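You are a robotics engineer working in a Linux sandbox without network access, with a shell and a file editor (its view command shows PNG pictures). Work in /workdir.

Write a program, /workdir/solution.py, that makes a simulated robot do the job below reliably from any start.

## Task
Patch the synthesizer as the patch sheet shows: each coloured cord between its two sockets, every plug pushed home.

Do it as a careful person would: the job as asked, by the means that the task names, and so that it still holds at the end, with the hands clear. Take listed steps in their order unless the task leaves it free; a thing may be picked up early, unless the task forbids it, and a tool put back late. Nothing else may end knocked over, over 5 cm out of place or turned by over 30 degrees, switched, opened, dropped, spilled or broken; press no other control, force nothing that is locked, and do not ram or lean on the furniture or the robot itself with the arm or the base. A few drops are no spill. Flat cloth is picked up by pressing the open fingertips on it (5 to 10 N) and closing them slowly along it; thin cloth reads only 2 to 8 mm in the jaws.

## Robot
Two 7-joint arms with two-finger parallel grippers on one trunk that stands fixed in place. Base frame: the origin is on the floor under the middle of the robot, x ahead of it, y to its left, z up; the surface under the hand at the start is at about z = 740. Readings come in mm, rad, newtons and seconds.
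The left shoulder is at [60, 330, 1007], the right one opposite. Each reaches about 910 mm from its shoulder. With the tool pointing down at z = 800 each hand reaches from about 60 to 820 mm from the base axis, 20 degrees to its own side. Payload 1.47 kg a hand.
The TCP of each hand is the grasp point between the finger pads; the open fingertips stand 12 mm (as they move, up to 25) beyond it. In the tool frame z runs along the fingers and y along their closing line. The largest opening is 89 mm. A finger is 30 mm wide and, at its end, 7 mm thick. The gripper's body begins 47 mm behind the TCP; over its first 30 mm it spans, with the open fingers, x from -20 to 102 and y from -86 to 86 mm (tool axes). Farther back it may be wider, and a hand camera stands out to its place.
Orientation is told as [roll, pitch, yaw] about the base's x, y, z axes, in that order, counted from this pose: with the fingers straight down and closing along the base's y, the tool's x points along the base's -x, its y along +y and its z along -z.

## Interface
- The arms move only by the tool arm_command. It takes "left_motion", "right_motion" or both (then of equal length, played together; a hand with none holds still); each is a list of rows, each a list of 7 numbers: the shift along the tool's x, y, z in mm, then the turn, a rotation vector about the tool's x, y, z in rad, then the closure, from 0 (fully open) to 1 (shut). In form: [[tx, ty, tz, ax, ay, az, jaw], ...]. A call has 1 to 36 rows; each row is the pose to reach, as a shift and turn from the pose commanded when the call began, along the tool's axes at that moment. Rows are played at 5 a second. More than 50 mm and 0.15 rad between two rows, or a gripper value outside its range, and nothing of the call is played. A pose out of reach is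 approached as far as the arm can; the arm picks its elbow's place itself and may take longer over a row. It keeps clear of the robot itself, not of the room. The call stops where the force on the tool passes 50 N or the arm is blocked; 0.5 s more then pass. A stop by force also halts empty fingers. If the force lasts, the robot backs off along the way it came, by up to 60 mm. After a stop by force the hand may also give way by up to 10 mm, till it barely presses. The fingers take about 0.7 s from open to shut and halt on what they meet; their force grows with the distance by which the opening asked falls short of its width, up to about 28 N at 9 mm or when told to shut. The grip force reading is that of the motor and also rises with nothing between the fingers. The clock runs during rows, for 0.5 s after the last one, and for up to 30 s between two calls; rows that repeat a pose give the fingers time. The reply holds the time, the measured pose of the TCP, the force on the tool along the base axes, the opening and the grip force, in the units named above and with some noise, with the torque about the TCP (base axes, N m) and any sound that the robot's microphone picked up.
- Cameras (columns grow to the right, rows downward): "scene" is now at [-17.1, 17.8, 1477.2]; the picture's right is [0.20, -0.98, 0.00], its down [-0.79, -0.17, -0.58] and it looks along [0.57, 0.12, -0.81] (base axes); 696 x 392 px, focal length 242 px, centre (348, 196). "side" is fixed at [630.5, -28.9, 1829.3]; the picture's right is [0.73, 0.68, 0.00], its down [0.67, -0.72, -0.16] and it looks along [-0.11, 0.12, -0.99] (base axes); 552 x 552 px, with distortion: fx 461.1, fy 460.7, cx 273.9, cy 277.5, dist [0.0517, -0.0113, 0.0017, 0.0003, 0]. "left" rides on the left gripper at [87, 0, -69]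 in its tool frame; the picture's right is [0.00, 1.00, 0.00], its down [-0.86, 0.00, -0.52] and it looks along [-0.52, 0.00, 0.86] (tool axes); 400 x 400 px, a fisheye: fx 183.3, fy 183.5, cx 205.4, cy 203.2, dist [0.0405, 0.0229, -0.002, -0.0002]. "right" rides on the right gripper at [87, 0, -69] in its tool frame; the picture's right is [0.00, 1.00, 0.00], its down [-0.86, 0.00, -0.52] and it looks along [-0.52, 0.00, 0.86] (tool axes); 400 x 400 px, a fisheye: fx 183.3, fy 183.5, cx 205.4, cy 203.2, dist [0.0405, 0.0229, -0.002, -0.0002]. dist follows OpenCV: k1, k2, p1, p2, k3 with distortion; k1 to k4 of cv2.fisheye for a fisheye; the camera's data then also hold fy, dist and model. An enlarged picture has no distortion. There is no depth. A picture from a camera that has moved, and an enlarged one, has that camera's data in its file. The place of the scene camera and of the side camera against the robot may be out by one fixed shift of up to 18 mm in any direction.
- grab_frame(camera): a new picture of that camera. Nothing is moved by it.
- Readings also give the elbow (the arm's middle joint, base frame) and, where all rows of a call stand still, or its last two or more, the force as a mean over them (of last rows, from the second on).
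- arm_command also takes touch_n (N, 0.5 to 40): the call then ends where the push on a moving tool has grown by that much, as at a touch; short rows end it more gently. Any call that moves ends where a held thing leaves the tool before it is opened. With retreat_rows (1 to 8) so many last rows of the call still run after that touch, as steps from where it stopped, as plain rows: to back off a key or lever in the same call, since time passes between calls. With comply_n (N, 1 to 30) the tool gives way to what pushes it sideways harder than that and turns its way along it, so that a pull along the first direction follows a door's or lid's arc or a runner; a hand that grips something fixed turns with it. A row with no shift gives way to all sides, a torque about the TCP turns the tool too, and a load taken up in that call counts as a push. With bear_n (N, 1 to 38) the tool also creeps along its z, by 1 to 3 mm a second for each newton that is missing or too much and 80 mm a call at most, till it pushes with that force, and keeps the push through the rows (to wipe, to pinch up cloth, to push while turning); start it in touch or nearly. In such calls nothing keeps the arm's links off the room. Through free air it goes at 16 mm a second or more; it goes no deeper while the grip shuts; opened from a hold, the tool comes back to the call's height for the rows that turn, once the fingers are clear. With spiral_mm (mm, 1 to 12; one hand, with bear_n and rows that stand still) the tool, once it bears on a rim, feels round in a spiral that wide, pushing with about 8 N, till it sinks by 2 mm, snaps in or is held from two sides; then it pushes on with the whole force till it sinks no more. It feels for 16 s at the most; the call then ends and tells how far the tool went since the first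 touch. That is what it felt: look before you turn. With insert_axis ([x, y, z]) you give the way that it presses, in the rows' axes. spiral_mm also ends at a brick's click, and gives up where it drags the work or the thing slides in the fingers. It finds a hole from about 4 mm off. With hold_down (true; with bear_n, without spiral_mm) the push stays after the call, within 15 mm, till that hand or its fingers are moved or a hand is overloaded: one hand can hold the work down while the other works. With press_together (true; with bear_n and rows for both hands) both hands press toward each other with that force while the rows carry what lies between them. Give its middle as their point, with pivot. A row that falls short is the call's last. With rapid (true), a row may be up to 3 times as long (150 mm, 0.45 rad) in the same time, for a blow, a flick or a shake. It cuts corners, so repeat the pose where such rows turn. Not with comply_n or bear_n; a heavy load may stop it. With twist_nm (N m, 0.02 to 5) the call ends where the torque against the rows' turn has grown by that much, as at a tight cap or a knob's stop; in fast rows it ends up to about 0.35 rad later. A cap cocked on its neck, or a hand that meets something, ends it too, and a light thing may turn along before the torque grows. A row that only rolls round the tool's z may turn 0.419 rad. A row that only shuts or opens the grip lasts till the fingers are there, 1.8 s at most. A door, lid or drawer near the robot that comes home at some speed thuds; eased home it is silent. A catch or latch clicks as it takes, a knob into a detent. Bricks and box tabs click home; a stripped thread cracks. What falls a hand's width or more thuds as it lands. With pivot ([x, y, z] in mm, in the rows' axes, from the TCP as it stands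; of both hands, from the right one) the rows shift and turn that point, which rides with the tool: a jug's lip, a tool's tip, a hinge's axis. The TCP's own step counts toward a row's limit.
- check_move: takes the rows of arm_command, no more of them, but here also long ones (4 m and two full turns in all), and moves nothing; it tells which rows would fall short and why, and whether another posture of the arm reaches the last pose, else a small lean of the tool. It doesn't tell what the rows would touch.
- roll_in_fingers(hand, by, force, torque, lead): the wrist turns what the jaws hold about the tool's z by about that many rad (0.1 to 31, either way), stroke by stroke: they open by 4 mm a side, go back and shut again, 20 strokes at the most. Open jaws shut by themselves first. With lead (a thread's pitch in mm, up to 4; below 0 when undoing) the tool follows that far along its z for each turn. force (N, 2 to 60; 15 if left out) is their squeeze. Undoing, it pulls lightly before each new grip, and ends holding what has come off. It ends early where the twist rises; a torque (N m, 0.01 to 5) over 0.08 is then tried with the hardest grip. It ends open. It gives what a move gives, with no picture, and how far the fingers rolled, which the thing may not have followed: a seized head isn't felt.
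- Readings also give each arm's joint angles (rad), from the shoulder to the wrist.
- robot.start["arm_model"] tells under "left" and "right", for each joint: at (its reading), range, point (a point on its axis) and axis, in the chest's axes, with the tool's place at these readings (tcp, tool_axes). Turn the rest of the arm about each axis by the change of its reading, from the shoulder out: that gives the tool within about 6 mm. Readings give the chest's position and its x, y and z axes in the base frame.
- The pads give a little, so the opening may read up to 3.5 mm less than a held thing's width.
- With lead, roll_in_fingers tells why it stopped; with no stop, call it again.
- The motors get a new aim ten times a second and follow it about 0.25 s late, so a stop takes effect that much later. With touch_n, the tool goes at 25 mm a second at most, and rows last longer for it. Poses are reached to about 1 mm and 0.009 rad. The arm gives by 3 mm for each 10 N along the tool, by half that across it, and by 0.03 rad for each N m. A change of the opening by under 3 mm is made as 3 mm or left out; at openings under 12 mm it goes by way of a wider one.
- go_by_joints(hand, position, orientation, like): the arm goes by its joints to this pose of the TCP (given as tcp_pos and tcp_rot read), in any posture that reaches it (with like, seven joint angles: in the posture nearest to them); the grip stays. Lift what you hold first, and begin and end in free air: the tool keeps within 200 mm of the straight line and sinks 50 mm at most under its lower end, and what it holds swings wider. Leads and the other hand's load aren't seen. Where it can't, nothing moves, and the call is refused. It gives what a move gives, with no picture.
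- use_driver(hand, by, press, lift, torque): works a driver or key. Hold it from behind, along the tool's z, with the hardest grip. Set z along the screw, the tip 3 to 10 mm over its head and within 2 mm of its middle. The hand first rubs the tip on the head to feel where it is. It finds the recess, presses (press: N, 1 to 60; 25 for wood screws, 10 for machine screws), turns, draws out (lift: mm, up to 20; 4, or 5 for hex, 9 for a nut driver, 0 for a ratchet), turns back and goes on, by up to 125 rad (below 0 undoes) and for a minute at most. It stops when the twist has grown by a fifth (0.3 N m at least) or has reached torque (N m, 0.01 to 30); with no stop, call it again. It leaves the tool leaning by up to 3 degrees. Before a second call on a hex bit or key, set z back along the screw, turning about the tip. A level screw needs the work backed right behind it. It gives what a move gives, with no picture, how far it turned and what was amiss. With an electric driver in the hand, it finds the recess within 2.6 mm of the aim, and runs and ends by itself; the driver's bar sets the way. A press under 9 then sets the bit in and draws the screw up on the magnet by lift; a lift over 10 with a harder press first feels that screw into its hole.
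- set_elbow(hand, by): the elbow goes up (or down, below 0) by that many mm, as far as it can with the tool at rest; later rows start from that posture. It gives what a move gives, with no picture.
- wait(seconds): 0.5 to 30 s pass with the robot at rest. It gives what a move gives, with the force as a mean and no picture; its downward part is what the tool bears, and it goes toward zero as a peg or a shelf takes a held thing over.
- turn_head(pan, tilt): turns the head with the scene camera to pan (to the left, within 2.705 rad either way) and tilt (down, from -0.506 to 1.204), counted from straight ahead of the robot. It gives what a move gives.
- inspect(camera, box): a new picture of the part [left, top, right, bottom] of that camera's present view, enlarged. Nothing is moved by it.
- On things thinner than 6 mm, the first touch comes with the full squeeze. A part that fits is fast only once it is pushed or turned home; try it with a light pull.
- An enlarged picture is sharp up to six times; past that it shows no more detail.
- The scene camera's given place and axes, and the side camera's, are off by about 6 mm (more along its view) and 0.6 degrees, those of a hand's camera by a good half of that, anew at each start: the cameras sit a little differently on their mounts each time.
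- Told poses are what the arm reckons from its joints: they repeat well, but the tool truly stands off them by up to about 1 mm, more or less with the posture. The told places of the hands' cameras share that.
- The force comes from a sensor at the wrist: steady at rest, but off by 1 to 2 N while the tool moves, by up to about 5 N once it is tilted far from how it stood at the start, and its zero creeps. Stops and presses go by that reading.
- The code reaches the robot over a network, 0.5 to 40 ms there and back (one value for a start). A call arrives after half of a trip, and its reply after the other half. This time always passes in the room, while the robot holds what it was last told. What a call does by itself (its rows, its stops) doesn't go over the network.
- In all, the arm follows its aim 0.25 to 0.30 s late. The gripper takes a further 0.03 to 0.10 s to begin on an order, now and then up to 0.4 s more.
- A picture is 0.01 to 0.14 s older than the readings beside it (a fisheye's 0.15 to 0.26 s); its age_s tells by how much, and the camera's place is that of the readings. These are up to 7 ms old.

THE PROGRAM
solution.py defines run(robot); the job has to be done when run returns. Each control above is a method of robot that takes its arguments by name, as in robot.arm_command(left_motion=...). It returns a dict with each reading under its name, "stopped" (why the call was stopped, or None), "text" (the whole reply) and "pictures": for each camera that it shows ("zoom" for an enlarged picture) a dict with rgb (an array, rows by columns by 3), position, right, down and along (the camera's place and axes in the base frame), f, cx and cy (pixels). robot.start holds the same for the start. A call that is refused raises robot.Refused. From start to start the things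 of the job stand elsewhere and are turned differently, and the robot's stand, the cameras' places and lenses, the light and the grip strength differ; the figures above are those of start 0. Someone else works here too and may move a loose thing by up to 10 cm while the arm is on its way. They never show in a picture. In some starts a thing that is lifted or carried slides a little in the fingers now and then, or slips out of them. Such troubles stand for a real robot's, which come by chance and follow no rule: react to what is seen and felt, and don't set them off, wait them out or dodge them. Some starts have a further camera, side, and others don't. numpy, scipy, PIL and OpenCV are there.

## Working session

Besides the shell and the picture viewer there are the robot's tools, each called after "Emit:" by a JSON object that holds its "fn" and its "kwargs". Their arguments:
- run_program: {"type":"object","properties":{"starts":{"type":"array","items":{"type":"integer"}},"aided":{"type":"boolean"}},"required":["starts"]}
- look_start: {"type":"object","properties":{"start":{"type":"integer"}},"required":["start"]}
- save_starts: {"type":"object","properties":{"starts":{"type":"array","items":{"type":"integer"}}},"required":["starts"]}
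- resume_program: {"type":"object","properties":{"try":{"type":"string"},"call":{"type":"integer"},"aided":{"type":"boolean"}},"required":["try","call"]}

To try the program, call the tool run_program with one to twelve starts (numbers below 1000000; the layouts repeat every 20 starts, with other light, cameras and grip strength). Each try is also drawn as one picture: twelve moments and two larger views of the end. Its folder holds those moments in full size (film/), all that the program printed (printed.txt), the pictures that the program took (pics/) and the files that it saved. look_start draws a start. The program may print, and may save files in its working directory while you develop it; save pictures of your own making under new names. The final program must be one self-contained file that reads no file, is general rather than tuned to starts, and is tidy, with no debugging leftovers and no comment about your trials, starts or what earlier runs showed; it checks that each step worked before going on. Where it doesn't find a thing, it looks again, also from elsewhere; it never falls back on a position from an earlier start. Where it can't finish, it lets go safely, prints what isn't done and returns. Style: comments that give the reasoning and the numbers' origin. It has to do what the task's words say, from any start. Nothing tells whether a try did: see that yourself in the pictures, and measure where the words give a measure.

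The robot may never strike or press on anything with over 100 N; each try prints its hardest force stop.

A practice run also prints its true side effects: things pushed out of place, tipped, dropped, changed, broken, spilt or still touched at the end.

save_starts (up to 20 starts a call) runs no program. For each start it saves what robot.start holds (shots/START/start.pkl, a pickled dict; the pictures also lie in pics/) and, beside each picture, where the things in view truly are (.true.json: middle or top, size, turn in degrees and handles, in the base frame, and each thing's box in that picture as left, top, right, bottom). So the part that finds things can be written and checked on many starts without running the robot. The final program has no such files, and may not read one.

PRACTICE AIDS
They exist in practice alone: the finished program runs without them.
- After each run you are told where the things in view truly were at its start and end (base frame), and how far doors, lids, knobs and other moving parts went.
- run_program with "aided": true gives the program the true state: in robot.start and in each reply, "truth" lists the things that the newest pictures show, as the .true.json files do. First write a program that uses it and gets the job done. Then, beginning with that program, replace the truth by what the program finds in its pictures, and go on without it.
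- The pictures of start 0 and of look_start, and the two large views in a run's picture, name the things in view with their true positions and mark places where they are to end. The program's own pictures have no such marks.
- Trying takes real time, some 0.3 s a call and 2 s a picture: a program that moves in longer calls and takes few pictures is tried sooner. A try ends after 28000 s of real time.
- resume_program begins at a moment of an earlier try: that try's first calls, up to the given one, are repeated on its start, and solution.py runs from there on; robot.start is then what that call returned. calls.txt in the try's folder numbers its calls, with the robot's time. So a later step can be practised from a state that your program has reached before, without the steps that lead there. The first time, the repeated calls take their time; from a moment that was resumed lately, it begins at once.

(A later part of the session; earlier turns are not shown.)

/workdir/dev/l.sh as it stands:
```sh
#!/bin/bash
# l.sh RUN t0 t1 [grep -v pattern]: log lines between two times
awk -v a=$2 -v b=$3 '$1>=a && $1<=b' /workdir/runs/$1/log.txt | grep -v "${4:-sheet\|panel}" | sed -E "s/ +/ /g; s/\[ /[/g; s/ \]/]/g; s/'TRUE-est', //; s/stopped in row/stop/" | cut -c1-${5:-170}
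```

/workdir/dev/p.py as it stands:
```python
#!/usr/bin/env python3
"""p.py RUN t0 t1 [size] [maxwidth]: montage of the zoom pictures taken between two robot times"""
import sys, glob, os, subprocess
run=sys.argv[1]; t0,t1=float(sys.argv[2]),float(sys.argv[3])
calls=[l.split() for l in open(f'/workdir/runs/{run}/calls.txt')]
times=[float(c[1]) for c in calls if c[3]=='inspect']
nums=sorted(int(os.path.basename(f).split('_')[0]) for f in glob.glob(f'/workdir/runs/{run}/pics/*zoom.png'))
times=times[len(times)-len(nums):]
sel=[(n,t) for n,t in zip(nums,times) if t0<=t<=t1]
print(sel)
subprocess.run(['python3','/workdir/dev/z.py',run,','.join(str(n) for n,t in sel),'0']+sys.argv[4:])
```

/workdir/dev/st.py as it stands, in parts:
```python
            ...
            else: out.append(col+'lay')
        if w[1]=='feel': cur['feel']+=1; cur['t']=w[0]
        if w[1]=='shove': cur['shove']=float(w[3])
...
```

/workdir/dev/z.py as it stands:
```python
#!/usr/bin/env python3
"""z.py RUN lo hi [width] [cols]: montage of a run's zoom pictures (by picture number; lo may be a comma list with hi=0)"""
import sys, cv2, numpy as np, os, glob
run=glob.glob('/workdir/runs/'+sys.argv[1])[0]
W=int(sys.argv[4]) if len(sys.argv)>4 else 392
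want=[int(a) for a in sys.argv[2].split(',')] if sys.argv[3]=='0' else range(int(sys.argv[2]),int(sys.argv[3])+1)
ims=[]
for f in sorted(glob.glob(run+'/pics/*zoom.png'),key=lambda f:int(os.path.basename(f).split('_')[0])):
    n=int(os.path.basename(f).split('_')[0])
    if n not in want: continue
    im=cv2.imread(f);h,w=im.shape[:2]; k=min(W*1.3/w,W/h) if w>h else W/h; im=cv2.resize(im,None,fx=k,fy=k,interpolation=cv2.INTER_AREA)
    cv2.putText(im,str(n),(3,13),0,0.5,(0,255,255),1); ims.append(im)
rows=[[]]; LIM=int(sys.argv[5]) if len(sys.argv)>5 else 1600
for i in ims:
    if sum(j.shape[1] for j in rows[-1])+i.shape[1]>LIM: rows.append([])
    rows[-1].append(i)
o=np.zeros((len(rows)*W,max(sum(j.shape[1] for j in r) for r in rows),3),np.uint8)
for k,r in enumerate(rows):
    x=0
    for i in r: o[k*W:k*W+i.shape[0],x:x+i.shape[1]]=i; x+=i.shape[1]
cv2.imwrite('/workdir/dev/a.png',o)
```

```bash
cd /workdir; cat src/60_plan.py
```

```text
# ---------------------------------------------------------------------------------------------------- planning

# The picker's 30 mm wide fingers cover the pin from 5 mm before the body on. Shut, they end 25.3 mm beyond the TCP.
# Their ends are rounded and ride over a pin that they take too high, so they go 10 mm under its axis, or to the table.
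PINCH, PINCH_DEPTH, FINGER_LENGTH = 25.0, 15.0, 25.3
# The setter holds the body's back 20 mm, which keeps its fingertips 10 mm off the panel and leaves the cord 40 mm
# to bend out under the palm.
PAD_ON_PLUG, PAD_ON_TOOL = -14.0, 16.0
TETHER = 190.0   # how far apart two plugs' tails may be, 25 mm up the cord each: 267 mm of cord, less 25 to spare
DANGLE_Z = 1060.0  # with one plug this high the other hangs free
NO_WAY = 40.0    # a cost from which on a move is not tried


def worse(value, good, bad):
    """A cost that is 0 up to good and grows as a square, to NO_WAY at bad."""
    return NO_WAY * np.maximum(0, (value - good) / (bad - good)) ** 2


def pinch_pose(plug, facing, lean, floor):
    """The picker's pose on a lying plug's pin. Its camera is on the cord's side for facing = 1, on the tip's for -1;
    its top leans toward the tip by lean."""
    ahead = heading(azimuth(plug.axis))
    down = -np.multiply.outer(np.cos(lean), UP) - np.multiply.outer(np.sin(lean), ahead)
    pose = Pose(plug.at(PINCH) - PINCH_DEPTH * down, axes(down, -np.multiply.outer(facing, ahead)))
    corner = pose.place[..., 2] - FINGER_LENGTH * np.cos(lean) - 15 * np.abs(np.sin(lean))
    return pose + np.multiply.outer(np.maximum(0, floor - corner), UP)


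def viewpoints(grasp, facing):
    """Two poses from which the picker's camera looks steeply down on the plug's body, past its own fingers."""
    return [grasp.shifted(np.multiply.outer(facing - 1, [35, 0, 0]) + [0, aside, -65]) for aside in (35, -35)]


def pinched(tool, plug, roll):
    """The plug's pose in the picker's axes once the jaws have centred it. A plug's z points to its tip; its x is the
    side that the setter's camera will be on, here so far round the plug from the picker's y."""
    middle, axis = tool.inverse().point(plug.middle), plug.axis @ tool.axes
    return Pose(middle * [1, 0, 1], axes(axis * [1, 0, 1], np.array([0, 1, 0])) @ turn(np.multiply.outer(roll, UP)))


def grip_pose(lean):
    """The setter's pose in the plug's axes. Leaning toward the shoulder gives 270 mm more reach a radian."""
    return Pose(PAD_ON_PLUG * UP, turn(np.multiply.outer(lean, [0, 1, 0]))).shifted(-PAD_ON_TOOL * UP)


def upright(socket, height, yaw):
    """The pose of a plug whose tip is so high over a socket."""
    return Pose(socket + (height + TIP) * UP, axes(-UP, heading(yaw)))


def approach(plug_pose, lean):
    """The setter's way onto a plug, from the upper side so that the cord is brushed down: wait, look, near, hold."""
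    return [plug_pose.shifted(offset) @ grip_pose(lean) for offset in ([55, 0, -100], [25, 0, -45], [8, 0, -8], [0, 0, 0])]


def withdrawal(tool):
    """The picker's way off a plug that it has handed over."""
    return [tool.shifted(-70 * UP), tool.shifted(-120 * UP) + np.multiply.outer(np.maximum(0, 1000 - tool.place[..., 2]), UP)]


def plug_yaw(pose):
    """The heading of a plug's x once its tip is tilted straight down."""
    return azimuth(pose.x + pose.x[..., 2:] / (1 - pose.z[..., 2:]) * pose.z)


def dome(radius, top):
    """How high a plug's tip is carried at that distance from its cord's fast end: as high as the cord allows, for
    finished loops stand up to 110 mm over the panel, and a pin that drags one along pinches it."""
    return np.clip(np.sqrt(np.maximum((TETHER - 10) ** 2 - radius ** 2, 0)) - 30, 60, top)


def roundabout(lying, meeting, goal, anchor, top):
    """The poses by which a plug goes from the hand-over to its socket while its cord is fast at anchor, and the twist
    that the cord has then. It goes round the anchor in the sense in which it turns itself: the other way round, its
    cord would wind about the pin and keep it from going home."""
    first, start, end = (azimuth(pose.place - anchor) for pose in (lying, meeting, goal))
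    spin = wrap(plug_yaw(goal) - plug_yaw(meeting))
    arc = wrap(plug_yaw(meeting) - start) + spin - wrap(plug_yaw(goal) - end)
    vias = []
    for share in (0.15, 0.45, 0.75):
        radius = np.clip((1 - share) * span(meeting.place - anchor) + share * span(goal.place - anchor), 70, 160)
        place = anchor + radius[:, None] * heading(start + share * arc)
        place[:, 2] = PANEL_Z + TIP + dome(radius, top)
        vias.append(Pose(place, meeting.toward(goal, share).axes))
    # A flat arch that is swung round one foot turns its other foot twice as far.
    twist = (wrap(azimuth(lying.z) - first) + wrap(plug_yaw(meeting) - plug_yaw(lying)) + spin
             - 2 * (wrap(start - first) + arc))
    return vias, twist


@functools.cache
def parking(arm, hand):
    """The posture in which a hand is out of the head camera's way and of the other hand's."""
    return arm.posture(Pose([340, 430 * SIDE[hand], 1080], axes(-UP, heading(0.0))))[0]


class Planner:
    """Chooses among many ways of doing each step by following them all with the arms' models."""

    def __init__(self, arms, room):
        self.arms, self.room = arms, room
        self.parked = {hand: arms[hand].balls(parking(arms[hand], hand)) for hand in HANDS}
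        self.random, self.whim = np.random.default_rng(0), 0.0

    def varied(self, cost):
        """The costs, shuffled a little for a step that has failed, so that it is not done the same way again."""
        return cost + self.whim * self.random.random(np.shape(cost))

    def reach(self, hand, points):
        return span(points - self.arms[hand].shoulder)

    def raised(self, hand, pose, z):
        """The pose lifted to z and drawn in as far as the reach shrinks: 715 mm at z = 850, 610 at 1100."""
        out = pose.place - self.arms[hand].shoulder
        excess = np.maximum(0, span(out) - np.interp(z, (850, 1100), (690, 570)))
        return pose + (np.multiply.outer(z - pose.place[..., 2], UP) - excess[..., None] * heading(azimuth(out)))

    def cost(self, hand, q, miss):
        balls = self.arms[hand].balls(q)
        return (self.arms[hand].strain(q) + worse(miss, 0.002, 0.01) + self.room.crowding(balls)
                + worse(gap(balls, self.parked[OTHER[hand]]), 20, -20))

    def follow(self, hand, poses, q=None):
        """Follow the poses from the postures q, or from the best for the first pose. Gives the postures at all the
        poses and the cost of the worst moment."""
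        arm = self.arms[hand]
        q, miss = arm.posture(poses[0]) if q is None else (q, 0.0)
        postures, cost = [q], self.cost(hand, q, miss)
        for start, end in zip(poses, poses[1:]):
            count = int(np.ceil(start.stride(end, 80, 0.35) + 1e-6))
            for share in np.arange(1, count + 1) / count:
                pose = start.toward(end, share)
                q, miss = arm.solve(pose, np.broadcast_to(q, (*pose.place.shape[:-1], 7)), 4, 0.1)
                cost = np.maximum(cost, self.cost(hand, q, miss))
            postures.append(q)
        return postures, cost

    def picks(self, hand, plug, tethered):
        """The ways to pinch a plug and to lift it, the best for each way that the hand can face."""
        # Upright fingers reach deepest; they lean only for a steep plug, or for the sake of the arm.
        slope = -np.arcsin(plug.axis[2])
        facing, extra = choices((1.0, -1.0), (0.0, 0.1, -0.1, 0.2, -0.2))
        lean = np.clip(slope - np.clip(slope, -0.22, 0.22) + extra, -0.35, 0.35)
        grasp = pinch_pose(plug, facing, lean, self.room.floor(plug.at(PINCH)))
        path = [self.raised(hand, grasp, 940.0), *viewpoints(grasp, facing), grasp]
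        if tethered:
            path.append(grasp + 80 * UP)
        else:
            # The cord is drawn out from under whatever lies on it, then lifted till its other end hangs free, and
            # taken to the front along the case's side.
            panel = self.room.panel
            path.append(grasp + (30 * heading(azimuth(plug.axis)) + 45 * UP))
            path.append(self.raised(hand, grasp + -60 * panel.back, DANGLE_Z))
            behind = np.maximum(0, (path[-1].place - panel.middle) @ panel.back - CASE[0] + 140)
            path.append(path[-1] + -np.multiply.outer(behind, panel.back))
        postures, cost = self.follow(hand, path)
        cost = self.varied(cost + 10 * np.abs(extra) + 600 * np.maximum(0, extra) * np.clip(slope, 0, 0.2) + (facing < 0)
                           + worse(self.reach(hand, grasp.place), 600, 1100))
        best = {min(np.flatnonzero(facing == way), key=cost.__getitem__) for way in (1, -1)}
        return [Plan(cost=cost[i], picker=hand, facing=facing[i], above=postures[0][i], grasp=grasp[i],
                     lift=[pose[i] for pose in path[4:]], lifted=postures[-1][i]) for i in best if cost[i] < NO_WAY]

    def landing(self, socket, partner, colour):
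        """The heading from a socket in which the cord's other plug had best lie, and its cost. That plug has to be
        on free table, within reach of a hand whose fellow reaches the partner socket."""
        room = self.room
        ways = np.arange(36) * np.pi / 18
        line = room.panel.socket(*socket) + np.multiply.outer([125, 160, 195, 230, 260], heading(ways))
        line[..., 2] = TABLE_Z
        reach = np.min([worse(self.reach(hand, line[2]), 600, 900) + worse(self.reach(hand, line[2]), 330, 150)
                        + worse(self.reach(OTHER[hand], room.panel.socket(*partner)), 690, 800) for hand in HANDS], 0)
        cost = (reach + worse(room.panel.outside(line[0]), 80, -40) + worse(inside(room.table, line[3]), 60, -20)
                + worse(room.sheet.distance(line[3]), 200, 50) + worse(room.free(line[:2], colour).min(0), 30, -70)
                + worse(room.free(line[2:], colour).min(0), 60, -30) + np.cos(ways - room.panel.yaw) + 1)
        # The farther that plug has to go round this one, the more the cord gets twisted.
        around = np.abs(wrap(ways - azimuth(room.panel.socket(*partner) - room.panel.socket(*socket))))
        cost = self.varied(cost + worse(around, 2.0, 4.8))
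        return ways[cost.argmin()], cost.min()

    def insertions(self, hand, socket, cord_way, height):
        """The ways to hold a plug over and in a socket; its cord leaves the hand on the side away from the camera."""
        yaw, lean = choices(np.arange(18) * np.pi / 9, (0.0, 0.15, -0.15, 0.3, -0.3))
        place = self.room.panel.socket(*socket)
        path = [upright(place, h, yaw) @ grip_pose(lean) for h in (height, BODY_FRONT - TIP)]
        postures, cost = self.follow(hand, path)
        cost = self.varied(cost + 8 * np.abs(lean) + worse(np.abs(wrap(yaw + np.pi - cord_way)), 0.5, 6.0))
        best = np.argsort(cost)[:12]
        best = best[cost[best] < NO_WAY]
        return yaw[best], lean[best], postures[0][best], cost[best]

    def extraction(self, socket):
        """The hand, yaw and lean with which to take hold of a standing plug."""
        colour = self.room.plugged.pop(socket)  # the fingers need not keep clear of this one
        options = [(cost, hand, yaw, lean) for hand in HANDS
                   for yaw, lean, _, cost in zip(*self.insertions(hand, socket, self.room.panel.yaw + np.pi, 60))]
        self.room.plugged[socket] = colour
        if not options:
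            raise Trouble(f"no hand reaches the standing {colour} plug")
        return min(options)[1:]

    def meetings(self, plug, anchor):
        """Poses of a plug for the hand-over, and their costs. It points down at a slant so that its cord hangs to
        one side. A cord that is fast at anchor has to lead there, without being swept through the standing plugs."""
        if anchor is None:
            x, y, way = choices((320, 380, 440, 500), (-220, -75, 75, 220), np.arange(12) * np.pi / 6)
            places = np.column_stack([x, y, np.full(len(x), DANGLE_Z - 40)])
        else:
            radius, z, around, aside = choices((130, 170, 210), (860, 900), np.arange(18) * np.pi / 9, (-0.6, 0, 0.6))
            places, way = anchor + radius[:, None] * heading(around), around + aside
            places[:, 2] = z
        poses = Pose(places, axes(np.sin(0.6) * heading(way) - np.cos(0.6) * UP, UP))
        if anchor is None:  # should it slip, the cord has to fall on the table
            hanging = places - 60 * heading(way)
            cost = worse(self.room.panel.outside(hanging), 90, -30) + worse(inside(self.room.table, hanging), 150, -30)
        else:
            cost = (worse(np.linalg.norm(poses.point((TAIL - 25) * UP) - anchor, axis=1), TETHER - 15, TETHER + 15)
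                    + worse(self.room.panel.outside(places), 70, -40) + 2 * np.abs(aside)
                    + worse(np.abs(wrap(around - azimuth(plug.middle - anchor))), 0.8, 3.0))
        return poses[cost < NO_WAY / 2], self.varied(cost[cost < NO_WAY / 2])

    def transfer(self, pick, plug, socket, anchor, cord_way):
        """The best way from a pick to a socket, or None. cord_way is the heading from the socket to the anchor, or
        to where the other plug is to lie."""
        picker, setter = pick.picker, OTHER[pick.picker]
        place = self.room.panel.socket(*socket)
        top = np.interp(self.reach(setter, place), (665, 690), (120, 60))  # the reach shrinks with the height
        height = self.room.hurdle(socket, cord_way) if anchor is None else dome(span(place - anchor), top)
        yaw, lean, over, set_cost = self.insertions(setter, socket, cord_way, height)
        poses, cost = self.meetings(plug, anchor)
        if not len(yaw) or not len(cost):
            return None
        # Crossed exactly, the setter's knuckle would graze the picker's camera; 0.45 rad to either side clears it.
        index, roll = choices(np.arange(len(cost)), (0.45, -0.45, np.pi + 0.45, np.pi - 0.45))
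        offer = poses[index] @ pinched(pick.grasp, plug, roll).inverse()
        # The picker turns by less than 2.4 rad and never holds the plug from below.
        keep = (np.linalg.norm(rotvec(pick.lift[-1].axes.T @ offer.axes), axis=1) < 2.4) & (offer.z[:, 2] < 0.45)
        if not keep.any():
            return None
        index, roll, offer = index[keep], roll[keep], offer[keep]
        (_, *offered), pick_cost = self.follow(picker, [pick.lift[-1], offer, *withdrawal(offer)], pick.lifted)
        offered.append((offered[-1] + parking(self.arms[picker], picker)) / 2)
        # A wrist that reaches round to the setter's side would have to go home under the setter's arm.
        pick_cost = (pick_cost + cost[index] + np.linalg.norm(offer.place - pick.lift[-1].place, axis=1) / 400
                     + worse(-SIDE[picker] * offer.point(-250 * UP)[:, 1], 0, 220))

        m, s = choices(np.argsort(pick_cost)[:60], np.arange(len(yaw)))
        meeting, goal = poses[index[m]], upright(place, height, yaw[s])
        if anchor is None:  # the dangling plug touches down tip first 230 mm out, and topples as the hand goes on
            vias, twist = [upright(place + 280 * heading(cord_way), DANGLE_Z - 110 - PANEL_Z, yaw[s])], 0.0
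        else:
            vias, twist = roundabout(pick.grasp @ pinched(pick.grasp, plug, roll[m]), meeting, goal, anchor, top)
        path = [pose @ grip_pose(lean[s]) for pose in (goal, *vias[::-1])] + approach(meeting, lean[s])[::-1]
        postures, carry_cost = self.follow(setter, path, over[s])
        taking = [self.arms[setter].balls(q) for q in postures[-4:]]
        giving = [self.arms[picker].balls(q[m]) for q in offered]
        apart = np.min([gap(balls, giving[0]) for balls in taking] + [gap(taking[0], balls) for balls in giving], 0)
        total = (pick.cost + pick_cost[m] + set_cost[s] + carry_cost + worse(apart, 10, -4)
                 + np.linalg.norm(rotvec(flip(meeting.axes) @ goal.axes), axis=1) / 2 + worse(np.abs(twist), 2.6, 8.5))
        i = total.argmin()
        if total[i] > NO_WAY:
            return None
        twist = twist + 0 * total  # DBG
        return Plan(**{**vars(pick), "cost": total[i]}, plug=plug, socket=socket, roll=roll[m[i]], meeting=meeting[i],
                    twist=twist[i],  # DBG
                    wait=postures[-1][i], lean=lean[s[i]], yaw=yaw[s[i]], vias=[via[i] for via in vias], height=height,
                    top=top if anchor is None else height)

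    def laying(self, hand, start, q, held, colour, socket, way):
        """The best way from the pose start to lay a held plug down, as poses, and its cost. A cord that is fast in
        a socket is laid from there toward the heading way; a free one is laid out in front of the case, toward the
        other hand."""
        room = self.room
        if socket is not None:
            aside, radius = choices((0, 0.3, -0.3, 0.6, -0.6), (190, 205))
            way = way + aside
            places = room.panel.socket(*socket) + radius[:, None] * heading(way)
            cost = (5 * np.abs(aside) + (radius < 200) + worse(room.free(places, colour), 50, -70)
                    + worse(room.panel.outside(places), 70, -10))
        else:
            x, y, way = choices(np.arange(280, 561, 40), (-180, -90, 0, 90), -np.pi / 2 + np.arange(-3, 4) * 0.3)
            places, way = np.column_stack([x, y * SIDE[hand], x * 0]), way * SIDE[hand]
            line = places - np.multiply.outer(np.arange(-40, 380, 30), heading(way))
            cost = (worse(self.reach(OTHER[hand], places), 540, 760) + worse(room.free(line, colour).min(0), 40, -90)
                    + worse(inside(room.table, line).min(0), 70, 0) + worse(room.panel.outside(line).min(0), 70, 0))
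        # The plug comes down as flat as the hand allows: a setter, whose z is the plug's, slants at 0.8 rad.
        slant = 0.8 * (held.z[2] > 0.7)
        lying = axes(np.cos(slant) * heading(way) - np.sin(slant) * UP, UP)
        lying = Pose(places * [1, 1, 0] + (TABLE_Z + BODY_R + 1 + TIP * np.sin(slant)) * UP, lying)
        down = min((lying @ Pose(0 * UP, turn(roll * UP)) @ held.inverse() for roll in np.arange(4) * np.pi / 2),
                   key=lambda tool: tool.z[0, 2] - 0.1 * tool.x[0, 2])
        corner = down.place[:, 2] + FINGER_LENGTH * down.z[:, 2] - 15 * np.abs(down.x[:, 2])
        down = down + np.multiply.outer(np.maximum(0, TABLE_Z + 1.2 - corner), UP)
        path = [down + 70 * UP, down]
        if socket is None:
            path.insert(0, down + (-270 * heading(way) + (DANGLE_Z - TABLE_Z - 30) * UP))
        cost = cost + self.follow(hand, [start, *path], q)[1]
        return [pose[cost.argmin()] for pose in path], cost.min()
```

```bash
cd /workdir; sed -i "s/if w\[1\]=='feel': cur/if w[1]=='UNPLUG': cur=dict(n='reseat',tw=0,h='',shove=0,feel=0,d=0,f=0)\n        if w[1]=='feel': cur/" dev/st.py; python3 dev/st.py 030_start{26,31,36}; grep -n "blue" runs/030_start37/log.txt | cut -c1-150 | head; grep -n "plan (0, 3)" runs/030_start37/log.txt
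```

```text
26 w00+ w01S(218) o14S o15+(-181) r11+ r02+(181) p13+ p10+(17) b22+ b03+(158) g05+ glay glay glay U1313 y21+ y04+(306) g05+ U1743 g05+ glay U1978 g05X/f6[2493 33 41] g05S/f21 U2947 g05+ glay !3179 glay glay U3264 reseat+/f3 !3356 U3356 reseat+ !3415 U3415 reseat+ !3473
31 w01+ w00+(227) o14+ o15+(-173) r11+ r02+(-69) p10+ p13+(-32) b22+ b03+(205) g05+ g23+(233) y21+ y04X(-148)/f8[1883 21 32] y04S(-7)
36 w00+ w01+(182) o14+ o15+(251) r11S r02+(158) p10S p13+(-20) !1204 g23+ g05+(-69) !1575 y21+ y04+(201) !1843 !1868 !1911
2:  31.0 sheet [904.85  -1.93 740.  ] -0.08 260 0 330 {'white': [(0, 0), (0, 1)], 'red': [(0, 2), (1, 1)], 'orange': [(1, 4), (1, 5)], 'yellow': [(0, 
341: 875.6 PLAN blue (2, 2) left c66.9 f1
384: 983.1 PLAN blue (0, 3) left c64.6 f1
386: 990.7 plan (0, 3) c7.7 [ 0. -0. -1.] [457.46  59.99 900.  ] 125.62 0.45 0.15 -20.0 113.57 tw 201.09
```

```bash
cd /workdir; dev/l.sh 030_start37 1030 1200 'sheet\|panel' 150
```

```text
1038.6 hover 13.7 [0.4 -0.2 0.2] [0.7 0.65 -0.4 1.2 0.14 1.22 0.7]
1038.6 track 0.73 0.0
1042.5 ring [-0.07 -0.21 -0.01]
1044.0 aligned [0.4 -0.4 0.4] None
1046.6 feel 0 0 None 9.28 [0.3 -1.1 2.8]
1047.8 nudge 4.0 12.48 [-0.6 -1.1 3.7]
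1049.0 nudge 4.0 15.37 [0.5 -0.8 3.9]
1050.2 note right [-1.6 -1.3 7.8] []
1050.2 nudge 4.0 17.08 [-2. -0.9 7.4]
1051.4 note right [-1.8 -1.6 11.1] []
1051.4 nudge 4.0 18.37 [-2.2 -1.2 10.7]
1052.6 note right [0. -1.1 11.] []
1052.6 nudge 4.0 21.87 [-0.4 -0.7 10.6]
1053.8 note right [-0.9 -0.9 13.4] []
1053.8 nudge 4.0 23.86 [-1.3 -0.5 13.]
1055.0 note right [-3.6 -2.1 18.] []
1055.0 nudge 4.0 25.06 [-4. -1.7 17.6]
1056.2 note right [-1.2 -1.6 19.] []
1056.2 nudge 2.64 25.23 [-1.6 -1.2 18.6]
1057.4 note right [-2. -1.2 21.2] []
1057.4 nudge 2.04 25.43 [-2.4 -0.8 20.8]
1058.6 note right [-0.9 -1. 22.1] []
1058.6 nudge 0.72 25.52 [-1.3 -0.6 21.7]
1059.8 note right [1.7 -0.3 21.1] []
1059.8 nudge 0.18 25.51 [1.3 0.1 20.7]
1061.0 note right [-0.7 -0.9 21.9] []
1061.0 nudge 0.78 25.51 [-1.1 -0.5 21.5]
1062.3 note right [4.6 1.2 13.3] []
1062.3 nudge -7 25.51 [4.2 1.6 12.9]
1063.8 note right [7.8 2.8 4.2] []
1063.8 nudge -6.45 25.53 [7.4 3.2 3.8]
1070.7 shove 6.8 23.54 [2.2 1.6 0.4]
1071.9 nudge 4.0 23.34 [-2.4 0.1 5.8]
1073.1 note right [-2.6 -0.8 10.7] []
1073.1 nudge 4.0 23.33 [-3. -0.4 10.3]
1074.3 note right [-3.3 -1.3 15.] []
1074.3 nudge 4.0 23.31 [-3.7 -0.9 14.6]
1075.5 note right [-0.9 -0.4 15.9] []
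1075.5 nudge 4.0 24.77 [-1.3 0. 15.5]
1076.7 note right [-3.6 -1.3 21.3] []
1076.7 nudge 4.0 24.87 [-4. -0.9 20.9]
1077.9 note right [-4.5 -2. 26.1] []
1077.9 nudge 4.0 24.85 [-4.9 -1.6 25.7]
1079.1 note right [-3.2 -2.2 28.3] []
1079.1 nudge 3.18 24.81 [-3.6 -1.8 27.9]
1080.3 note right [0.2 -0.7 29.9] []
1080.3 nudge 1.86 24.66 [-0.2 -0.3 29.5]
1081.5 note right [-2.1 -1.3 31.4] []
1081.5 nudge 0.9 24.68 [-2.5 -0.9 31.]
1082.7 note right [0. -0.7 30.8] []
1082.7 nudge 0.0 24.76 [-0.4 -0.3 30.4]
1084.1 note right [3.6 1.1 22.] []
1084.1 nudge -7 24.99 [3.2 1.5 21.6]
1085.5 note right [6.7 1.6 13.2] []
1085.5 nudge -7 25.03 [6.3 2. 12.8]
1086.9 note right [4. 1.8 8.7] []
1086.9 nudge -6.4 23.28 [3.6 2.2 8.3]
1088.1 nudge -4.15 23.3 [4.1 1.7 3.6]
1094.5 nudge -4 27.76 [4. 3.8 -4.3]
1095.7 note right [4. 1.8 -7.5] []
1095.7 nudge -4 27.47 [3.6 2.2 -7.9]
1096.9 note right [2.5 1.7 -8.5] []
1096.9 nudge -4 24.48 [2.1 2.1 -8.9]
1098.1 nudge -4 14.08 [-4.5 -1.2 -3.8]
1099.3 nudge -4 5.66 [-1.9 -1.9 0.4]
1100.5 nudge -4 3.05 [1.5 -0.2 2.5]
1101.7 nudge -4 0.37 [-0.1 -0.1 -0.1]
1102.9 nudge -4 -3.84 [0. 0. -0.1]
1102.9 AGAIN
1108.9 track 0.76 0.0
1112.6 ring None
1114.0 aligned [0.2 -0.5 0.3] None
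1116.6 feel 0 0 None 8.78 [0.1 1.8 1.1]
1117.8 nudge 4.0 10.68 [-2.4 0.9 4.9]
1119.0 note right [-4.2 -0.4 8.3] []
1119.0 nudge 4.0 12.17 [-4.4 0.1 8.]
1120.3 note right [-2. 0. 9.5] []
1120.3 nudge 4.0 14.16 [-2.2 0.5 9.2]
1121.5 note right [-3.9 -0.8 13.9] []
1121.5 nudge 4.0 14.65 [-4.1 -0.3 13.6]
1122.7 note right [-0.7 -0.2 10.9] []
1122.7 nudge 4.0 20.54 [-0.9 0.3 10.6]
1123.8 note right [-1.4 -0.6 12.3] []
1123.8 nudge 4.0 23.74 [-1.6 -0.1 12.]
1125.0 note right [-0.5 -0.4 13.4] []
1125.0 nudge 4.0 26.74 [-0.7 0.1 13.1]
1126.2 note right [-2.5 -1.3 16.9] []
1126.2 nudge 4.0 27.74 [-2.7 -0.8 16.6]
1127.4 note right [-2.9 -1.8 20.4] []
1127.4 nudge 3.24 28.22 [-3.1 -1.3 20.1]
1128.6 note right [-1.4 -0.9 21.] []
1128.6 nudge 1.14 28.11 [-1.6 -0.4 20.7]
1129.8 note right [-1.4 -0.8 20.9] []
1129.8 nudge 0.78 28.11 [-1.6 -0.3 20.6]
1131.0 note right [0.4 -0.5 21.3] []
1131.0 nudge 0.84 28.2 [0.2 0. 21.]
1132.2 note right [-2.4 -1.3 23.5] []
1132.2 nudge 0.6 28.31 [-2.6 -0.8 23.2]
1133.6 note right [5.4 1.5 12.8] []
1133.6 nudge -7 28.4 [5.2 2. 12.5]
1135.0 note right [6.6 2. 5.] []
1135.0 nudge -6.25 28.32 [6.4 2.5 4.7]
1142.6 shove 7.6 27.21 [0. -0.4 2.1]
1143.8 note right [-2.3 -1.6 7.9] []
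1143.8 nudge 4.0 27.2 [-2.5 -1.1 7.6]
1145.0 note right [-1.1 -0.9 11.8] []
1145.0 nudge 4.0 27.17 [-1.3 -0.4 11.5]
1146.2 note right [-2.4 -1.5 16.2] []
1146.2 nudge 4.0 27.45 [-2.6 -1. 15.9]
1147.4 note right [-2.3 -2.1 19.5] []
1147.4 nudge 4.0 27.62 [-2.5 -1.6 19.2]
1148.6 note right [-2.7 -1.9 23.8] []
1148.6 nudge 4.0 27.99 [-2.9 -1.4 23.5]
1149.8 note right [-3.4 -2.4 28.6] []
1149.8 nudge 4.0 28.27 [-3.6 -1.9 28.3]
1151.0 note right [-2.9 -1.9 29.6] []
1151.0 nudge 1.62 28.34 [-3.1 -1.4 29.3]
1152.2 note right [-1.9 -2. 30.1] []
1152.2 nudge 1.02 28.71 [-2.1 -1.5 29.8]
1153.6 note right [5.1 1.9 19.9] []
1153.6 nudge -7 28.32 [4.9 2.4 19.6]
1155.0 note right [4.9 2. 13.] []
1155.0 nudge -7 28.4 [4.7 2.5 12.7]
1156.4 note right [6.7 2.3 5.8] []
1156.4 nudge -6.35 28.33 [6.5 2.8 5.5]
1157.6 nudge -2.75 28.48 [1. 1. 5.3]
1158.8 nudge -2.65 28.49 [3.2 1.7 1.3]
1163.8 nudge -4 27.3 [2.5 0.9 -5.2]
1165.0 note right [2.8 1.1 -8.2] []
1165.0 nudge -4 26.61 [2.6 1.6 -8.5]
1166.2 note right [-2.4 -1.3 -9.] []
1166.2 nudge -4 20.94 [-2.6 -0.8 -9.3]
1167.4 nudge -4 9.81 [-3.9 -1.7 -1.5]
1168.6 nudge -4 4.7 [-2.8 -1.5 -0.7]
1169.8 nudge -4 2.59 [0.6 0.6 1.6]
1171.0 nudge -4 0.41 [-0.2 0.1 0.]
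1172.2 nudge -4 -4.0 [-0.3 0.1 -0.2]
1172.2 AGAIN
1178.3 track 0.74 0.0
1182.5 ring None
1183.9 aligned [0.4 -0.4 0.4] None
1186.5 feel 0 0 None 9.08 [0. 1.5 1.]
1187.7 nudge 4.0 11.09 [-2.3 0.8 3.7]
1188.9 nudge 4.0 13.87 [-1.3 0.7 5.5]
1190.1 nudge 4.0 18.16 [-2.2 -0.2 5.4]
1191.3 note right [-3.6 -0.7 9.9] []
1191.3 nudge 4.0 18.16 [-4. -0.3 9.5]
1192.5 note right [-0.8 -0.2 10.6] []
1192.5 nudge 4.0 20.55 [-1.2 0.2 10.2]
1193.7 note right [-0.8 -0.6 12.] []
1193.7 nudge 4.0 23.65 [-1.2 -0.2 11.6]
1194.9 note right [-2.1 -1. 13.4] []
1194.9 nudge 4.0 26.95 [-2.5 -0.6 13.]
1196.1 note right [-2.2 -1.6 17.] []
1196.1 nudge 4.0 27.44 [-2.6 -1.2 16.6]
1197.3 note right [-2.2 -1.2 20.2] []
1197.3 nudge 3.24 27.92 [-2.6 -0.8 19.8]
1198.5 note right [-0.5 -1. 20.7] []
1198.5 nudge 1.32 27.92 [-0.9 -0.6 20.3]
1199.7 note right [-1.4 -1.2 22.2] []
1199.7 nudge 1.02 28.01 [-1.8 -0.8 21.8]
```

```bash
cd /workdir; dev/l.sh 030_start37 1200 1420 'note' 150 | head -120
```

```text
1200.9 nudge 0.12 28.0 [0. -0.4 21.1]
1202.1 nudge 0.54 28.0 [-0.7 -0.7 22.3]
1203.5 nudge -7 27.99 [6. 2.8 12.2]
1204.9 nudge -6.1 28.03 [3.9 2.5 6.3]
1206.1 nudge -3.15 28.04 [3.5 1.8 3.3]
1213.8 shove 7.6 27.24 [-0.1 -0.9 1.8]
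1215.0 nudge 4.0 27.24 [-2.7 -1.5 7.1]
1216.2 nudge 4.0 27.2 [-2.3 -1.2 11.2]
1217.4 nudge 4.0 27.28 [-1.6 -1.5 15.5]
1218.6 nudge 4.0 27.66 [-2.8 -1.4 18.9]
1219.8 nudge 4.0 27.74 [-3.4 -1.9 22.8]
1221.0 nudge 4.0 28.01 [-4.1 -1.9 27.8]
1222.2 nudge 1.92 28.09 [-2.9 -1.6 28.8]
1223.4 nudge 1.32 28.36 [-1.7 -1. 29.1]
1224.8 nudge -7 28.48 [3.3 1.6 20.6]
1226.2 nudge -7 28.53 [6.7 2.7 11.4]
1227.6 nudge -5.7 28.48 [5. 2. 6.5]
1228.8 nudge -3.25 28.51 [3.3 2.3 4.]
1234.4 nudge -4 30.56 [3.5 2.4 -3.4]
1235.6 nudge -4 28.89 [-2.5 0.9 -8.9]
1236.8 nudge -4 18.87 [-4.5 -0.1 -3.3]
1238.0 nudge -4 12.27 [-3.8 0. -1.3]
1239.2 nudge -4 10.84 [2.3 0.8 0.1]
1240.4 nudge -4 7.35 [2.2 0.5 0.]
1241.6 nudge -4 4.76 [0. 0.2 -0.6]
1242.8 nudge -4 0.56 [0. 0.2 -0.6]
1244.0 nudge -4 -4.14 [0.1 0.2 -0.5]
1244.0 AGAIN
1250.0 track 0.76 0.0
1254.3 ring None
1255.8 aligned [0.2 -0.3 0.3] None
1258.2 feel 0 0 stop 9 4.08 [0.4 -0.5 0.7]
1259.3 nudge 4.0 3.78 [-3.9 -1.3 6.5]
1260.5 nudge 0.9 3.87 [-1.6 -0.5 6.1]
1261.8 nudge 1.14 3.87 [-1.8 -0.6 7.3]
1263.0 nudge 0.42 3.96 [-0.2 -0.2 6.5]
1264.1 nudge 0.9 3.96 [-0.8 -0.4 7.8]
1265.3 nudge -3.9 3.96 [1.2 0.4 3.6]
1266.5 nudge -4 3.38 [0.2 0. -0.2]
1267.8 nudge -4 -0.62 [0.2 -0.1 -0.3]
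1270.8 feel -3.5 0 None 10.08 [0.4 -0.1 0.2]
1272.0 nudge 4.0 13.48 [0.3 -0.1 0.2]
1273.2 nudge 4.0 15.58 [-1.1 -0.5 3.1]
1274.4 nudge 4.0 19.27 [0.2 0.3 2.9]
1275.6 nudge 4.0 21.78 [-2.2 -0.9 5.]
1276.8 nudge 4.0 23.37 [-2.8 -0.9 8.4]
1278.0 nudge 4.0 25.76 [-2. -0.9 9.9]
1279.2 nudge 4.0 28.65 [-0.2 -0.7 10.]
1280.4 nudge 4.0 30.25 [-2.3 -1.3 13.8]
1281.6 nudge 4.0 30.55 [-4.1 -1.2 17.8]
1282.8 nudge 2.52 30.73 [-1.5 -1. 19.4]
1284.0 nudge 1.56 30.93 [-2.5 -0.5 21.8]
1285.2 nudge 0.12 31.02 [-0.5 -0.1 21.2]
1286.4 nudge 0.48 31.02 [-0.6 -0.2 21.1]
1287.8 nudge -7 31.02 [5.5 2.5 10.8]
1289.2 nudge -5.4 30.93 [4.7 2.1 5.9]
1290.4 nudge -2.95 30.95 [4.4 1.4 2.8]
1298.0 shove 7.6 27.34 [2.2 1.2 1.6]
1299.3 nudge 4.0 27.34 [-1.5 -0.2 7.1]
1300.5 nudge 4.0 27.42 [-3.4 -1.2 12.3]
1301.7 nudge 4.0 27.5 [-4.1 -1.2 16.8]
1302.8 nudge 4.0 27.67 [-4.8 -1.9 21.5]
1304.0 nudge 4.0 28.04 [-3.2 -1. 23.6]
1305.2 nudge 4.0 28.51 [-3.9 -1.5 27.9]
1306.5 nudge 1.86 29.37 [0.5 0.6 26.8]
1307.7 nudge 2.52 29.38 [-3.6 -0.9 31.4]
1308.8 nudge 0.0 29.45 [0.4 -0.1 29.5]
1310.0 nudge 0.0 29.45 [0.3 -0.1 29.6]
1311.2 nudge 0.0 29.45 [0.3 -0.1 29.4]
1312.6 nudge -7 29.38 [3.6 1.7 21.]
1314.0 nudge -7 29.03 [5.6 2.9 12.9]
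1315.4 nudge -6.45 28.99 [3.4 1.5 7.5]
1316.7 nudge -3.75 29.0 [4.2 2.1 2.9]
1316.7 in 29.0 [4.4 1.8 3.1] None
1327.3 ---- call 708
1327.3 track 0.77 0.0
1327.3 scan g(514,312,-161|0.84) y(695,-426,-163|0.84) y(706,-464,-164|0.84) g(527,275,-161|0.81)
1327.3 PLAN green (0, 5) left c66.0 f1
1336.8 examine [516.62 312.17 747.43] [-0.94 -0.34 0.03] 0.97 moved [2.57 0.12 0.43] None
1336.8 plan (0, 5) c4.3 [0. 0. -1.] [440. 75. 1020.] 120.0 0.45 0.0 40.0 30.0 tw 0.0
1342.3 down stop 7 [0.47 -0.15 -0.5] [-0.4 -0.1 0.3]
1343.5 pinch 6.5 [-0.7 -0.1 0.1]
1366.1 offered 6.5 [-0.5 -1.3 -0.4] [0.27 0.41 -0.29 1.82 1.06 1.97 -1.88]
1370.1 offer seen [-0.35 -0.72 -2.48] [-0.01 -0.01 1.] 0.97 None
1373.4 grip 13.1 [0.1 -0.2 0.5] [-0.4 -1.3 -0.8]
1410.4 hover 13.1 [0.1 -0.4 0.] [0.26 0.55 0.04 1.53 -0.02 1.07 -0.4]
1410.4 track 0.7 0.0
1413.0 ring [-1.84 0.18 -0.]
1414.4 aligned [0.1 -0.3 0.] None
1417.0 feel 0 0 None 8.7 [1.5 -0.4 1.9]
1418.2 nudge 4.0 12.0 [0.2 -0.4 4.3]
1419.4 nudge 4.0 15.7 [-0.2 0.3 4.8]
```

```bash
cd /workdir; python3 dev/p.py 030_start37 1035 1400 300 1500
```

```text
[(545, 1038.6), (546, 1039.8), (549, 1042.5), (586, 1089.5), (600, 1109.0), (601, 1109.8), (603, 1112.6), (641, 1159.8), (654, 1178.3), (655, 1179.3), (657, 1182.5), (695, 1230.2), (709, 1250.0), (710, 1251.1), (712, 1254.4), (765, 1327.3), (766, 1328.6), (767, 1328.9), (768, 1329.1), (769, 1329.5), (770, 1330.3), (773, 1335.4), (775, 1336.8), (784, 1370.1)]
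```

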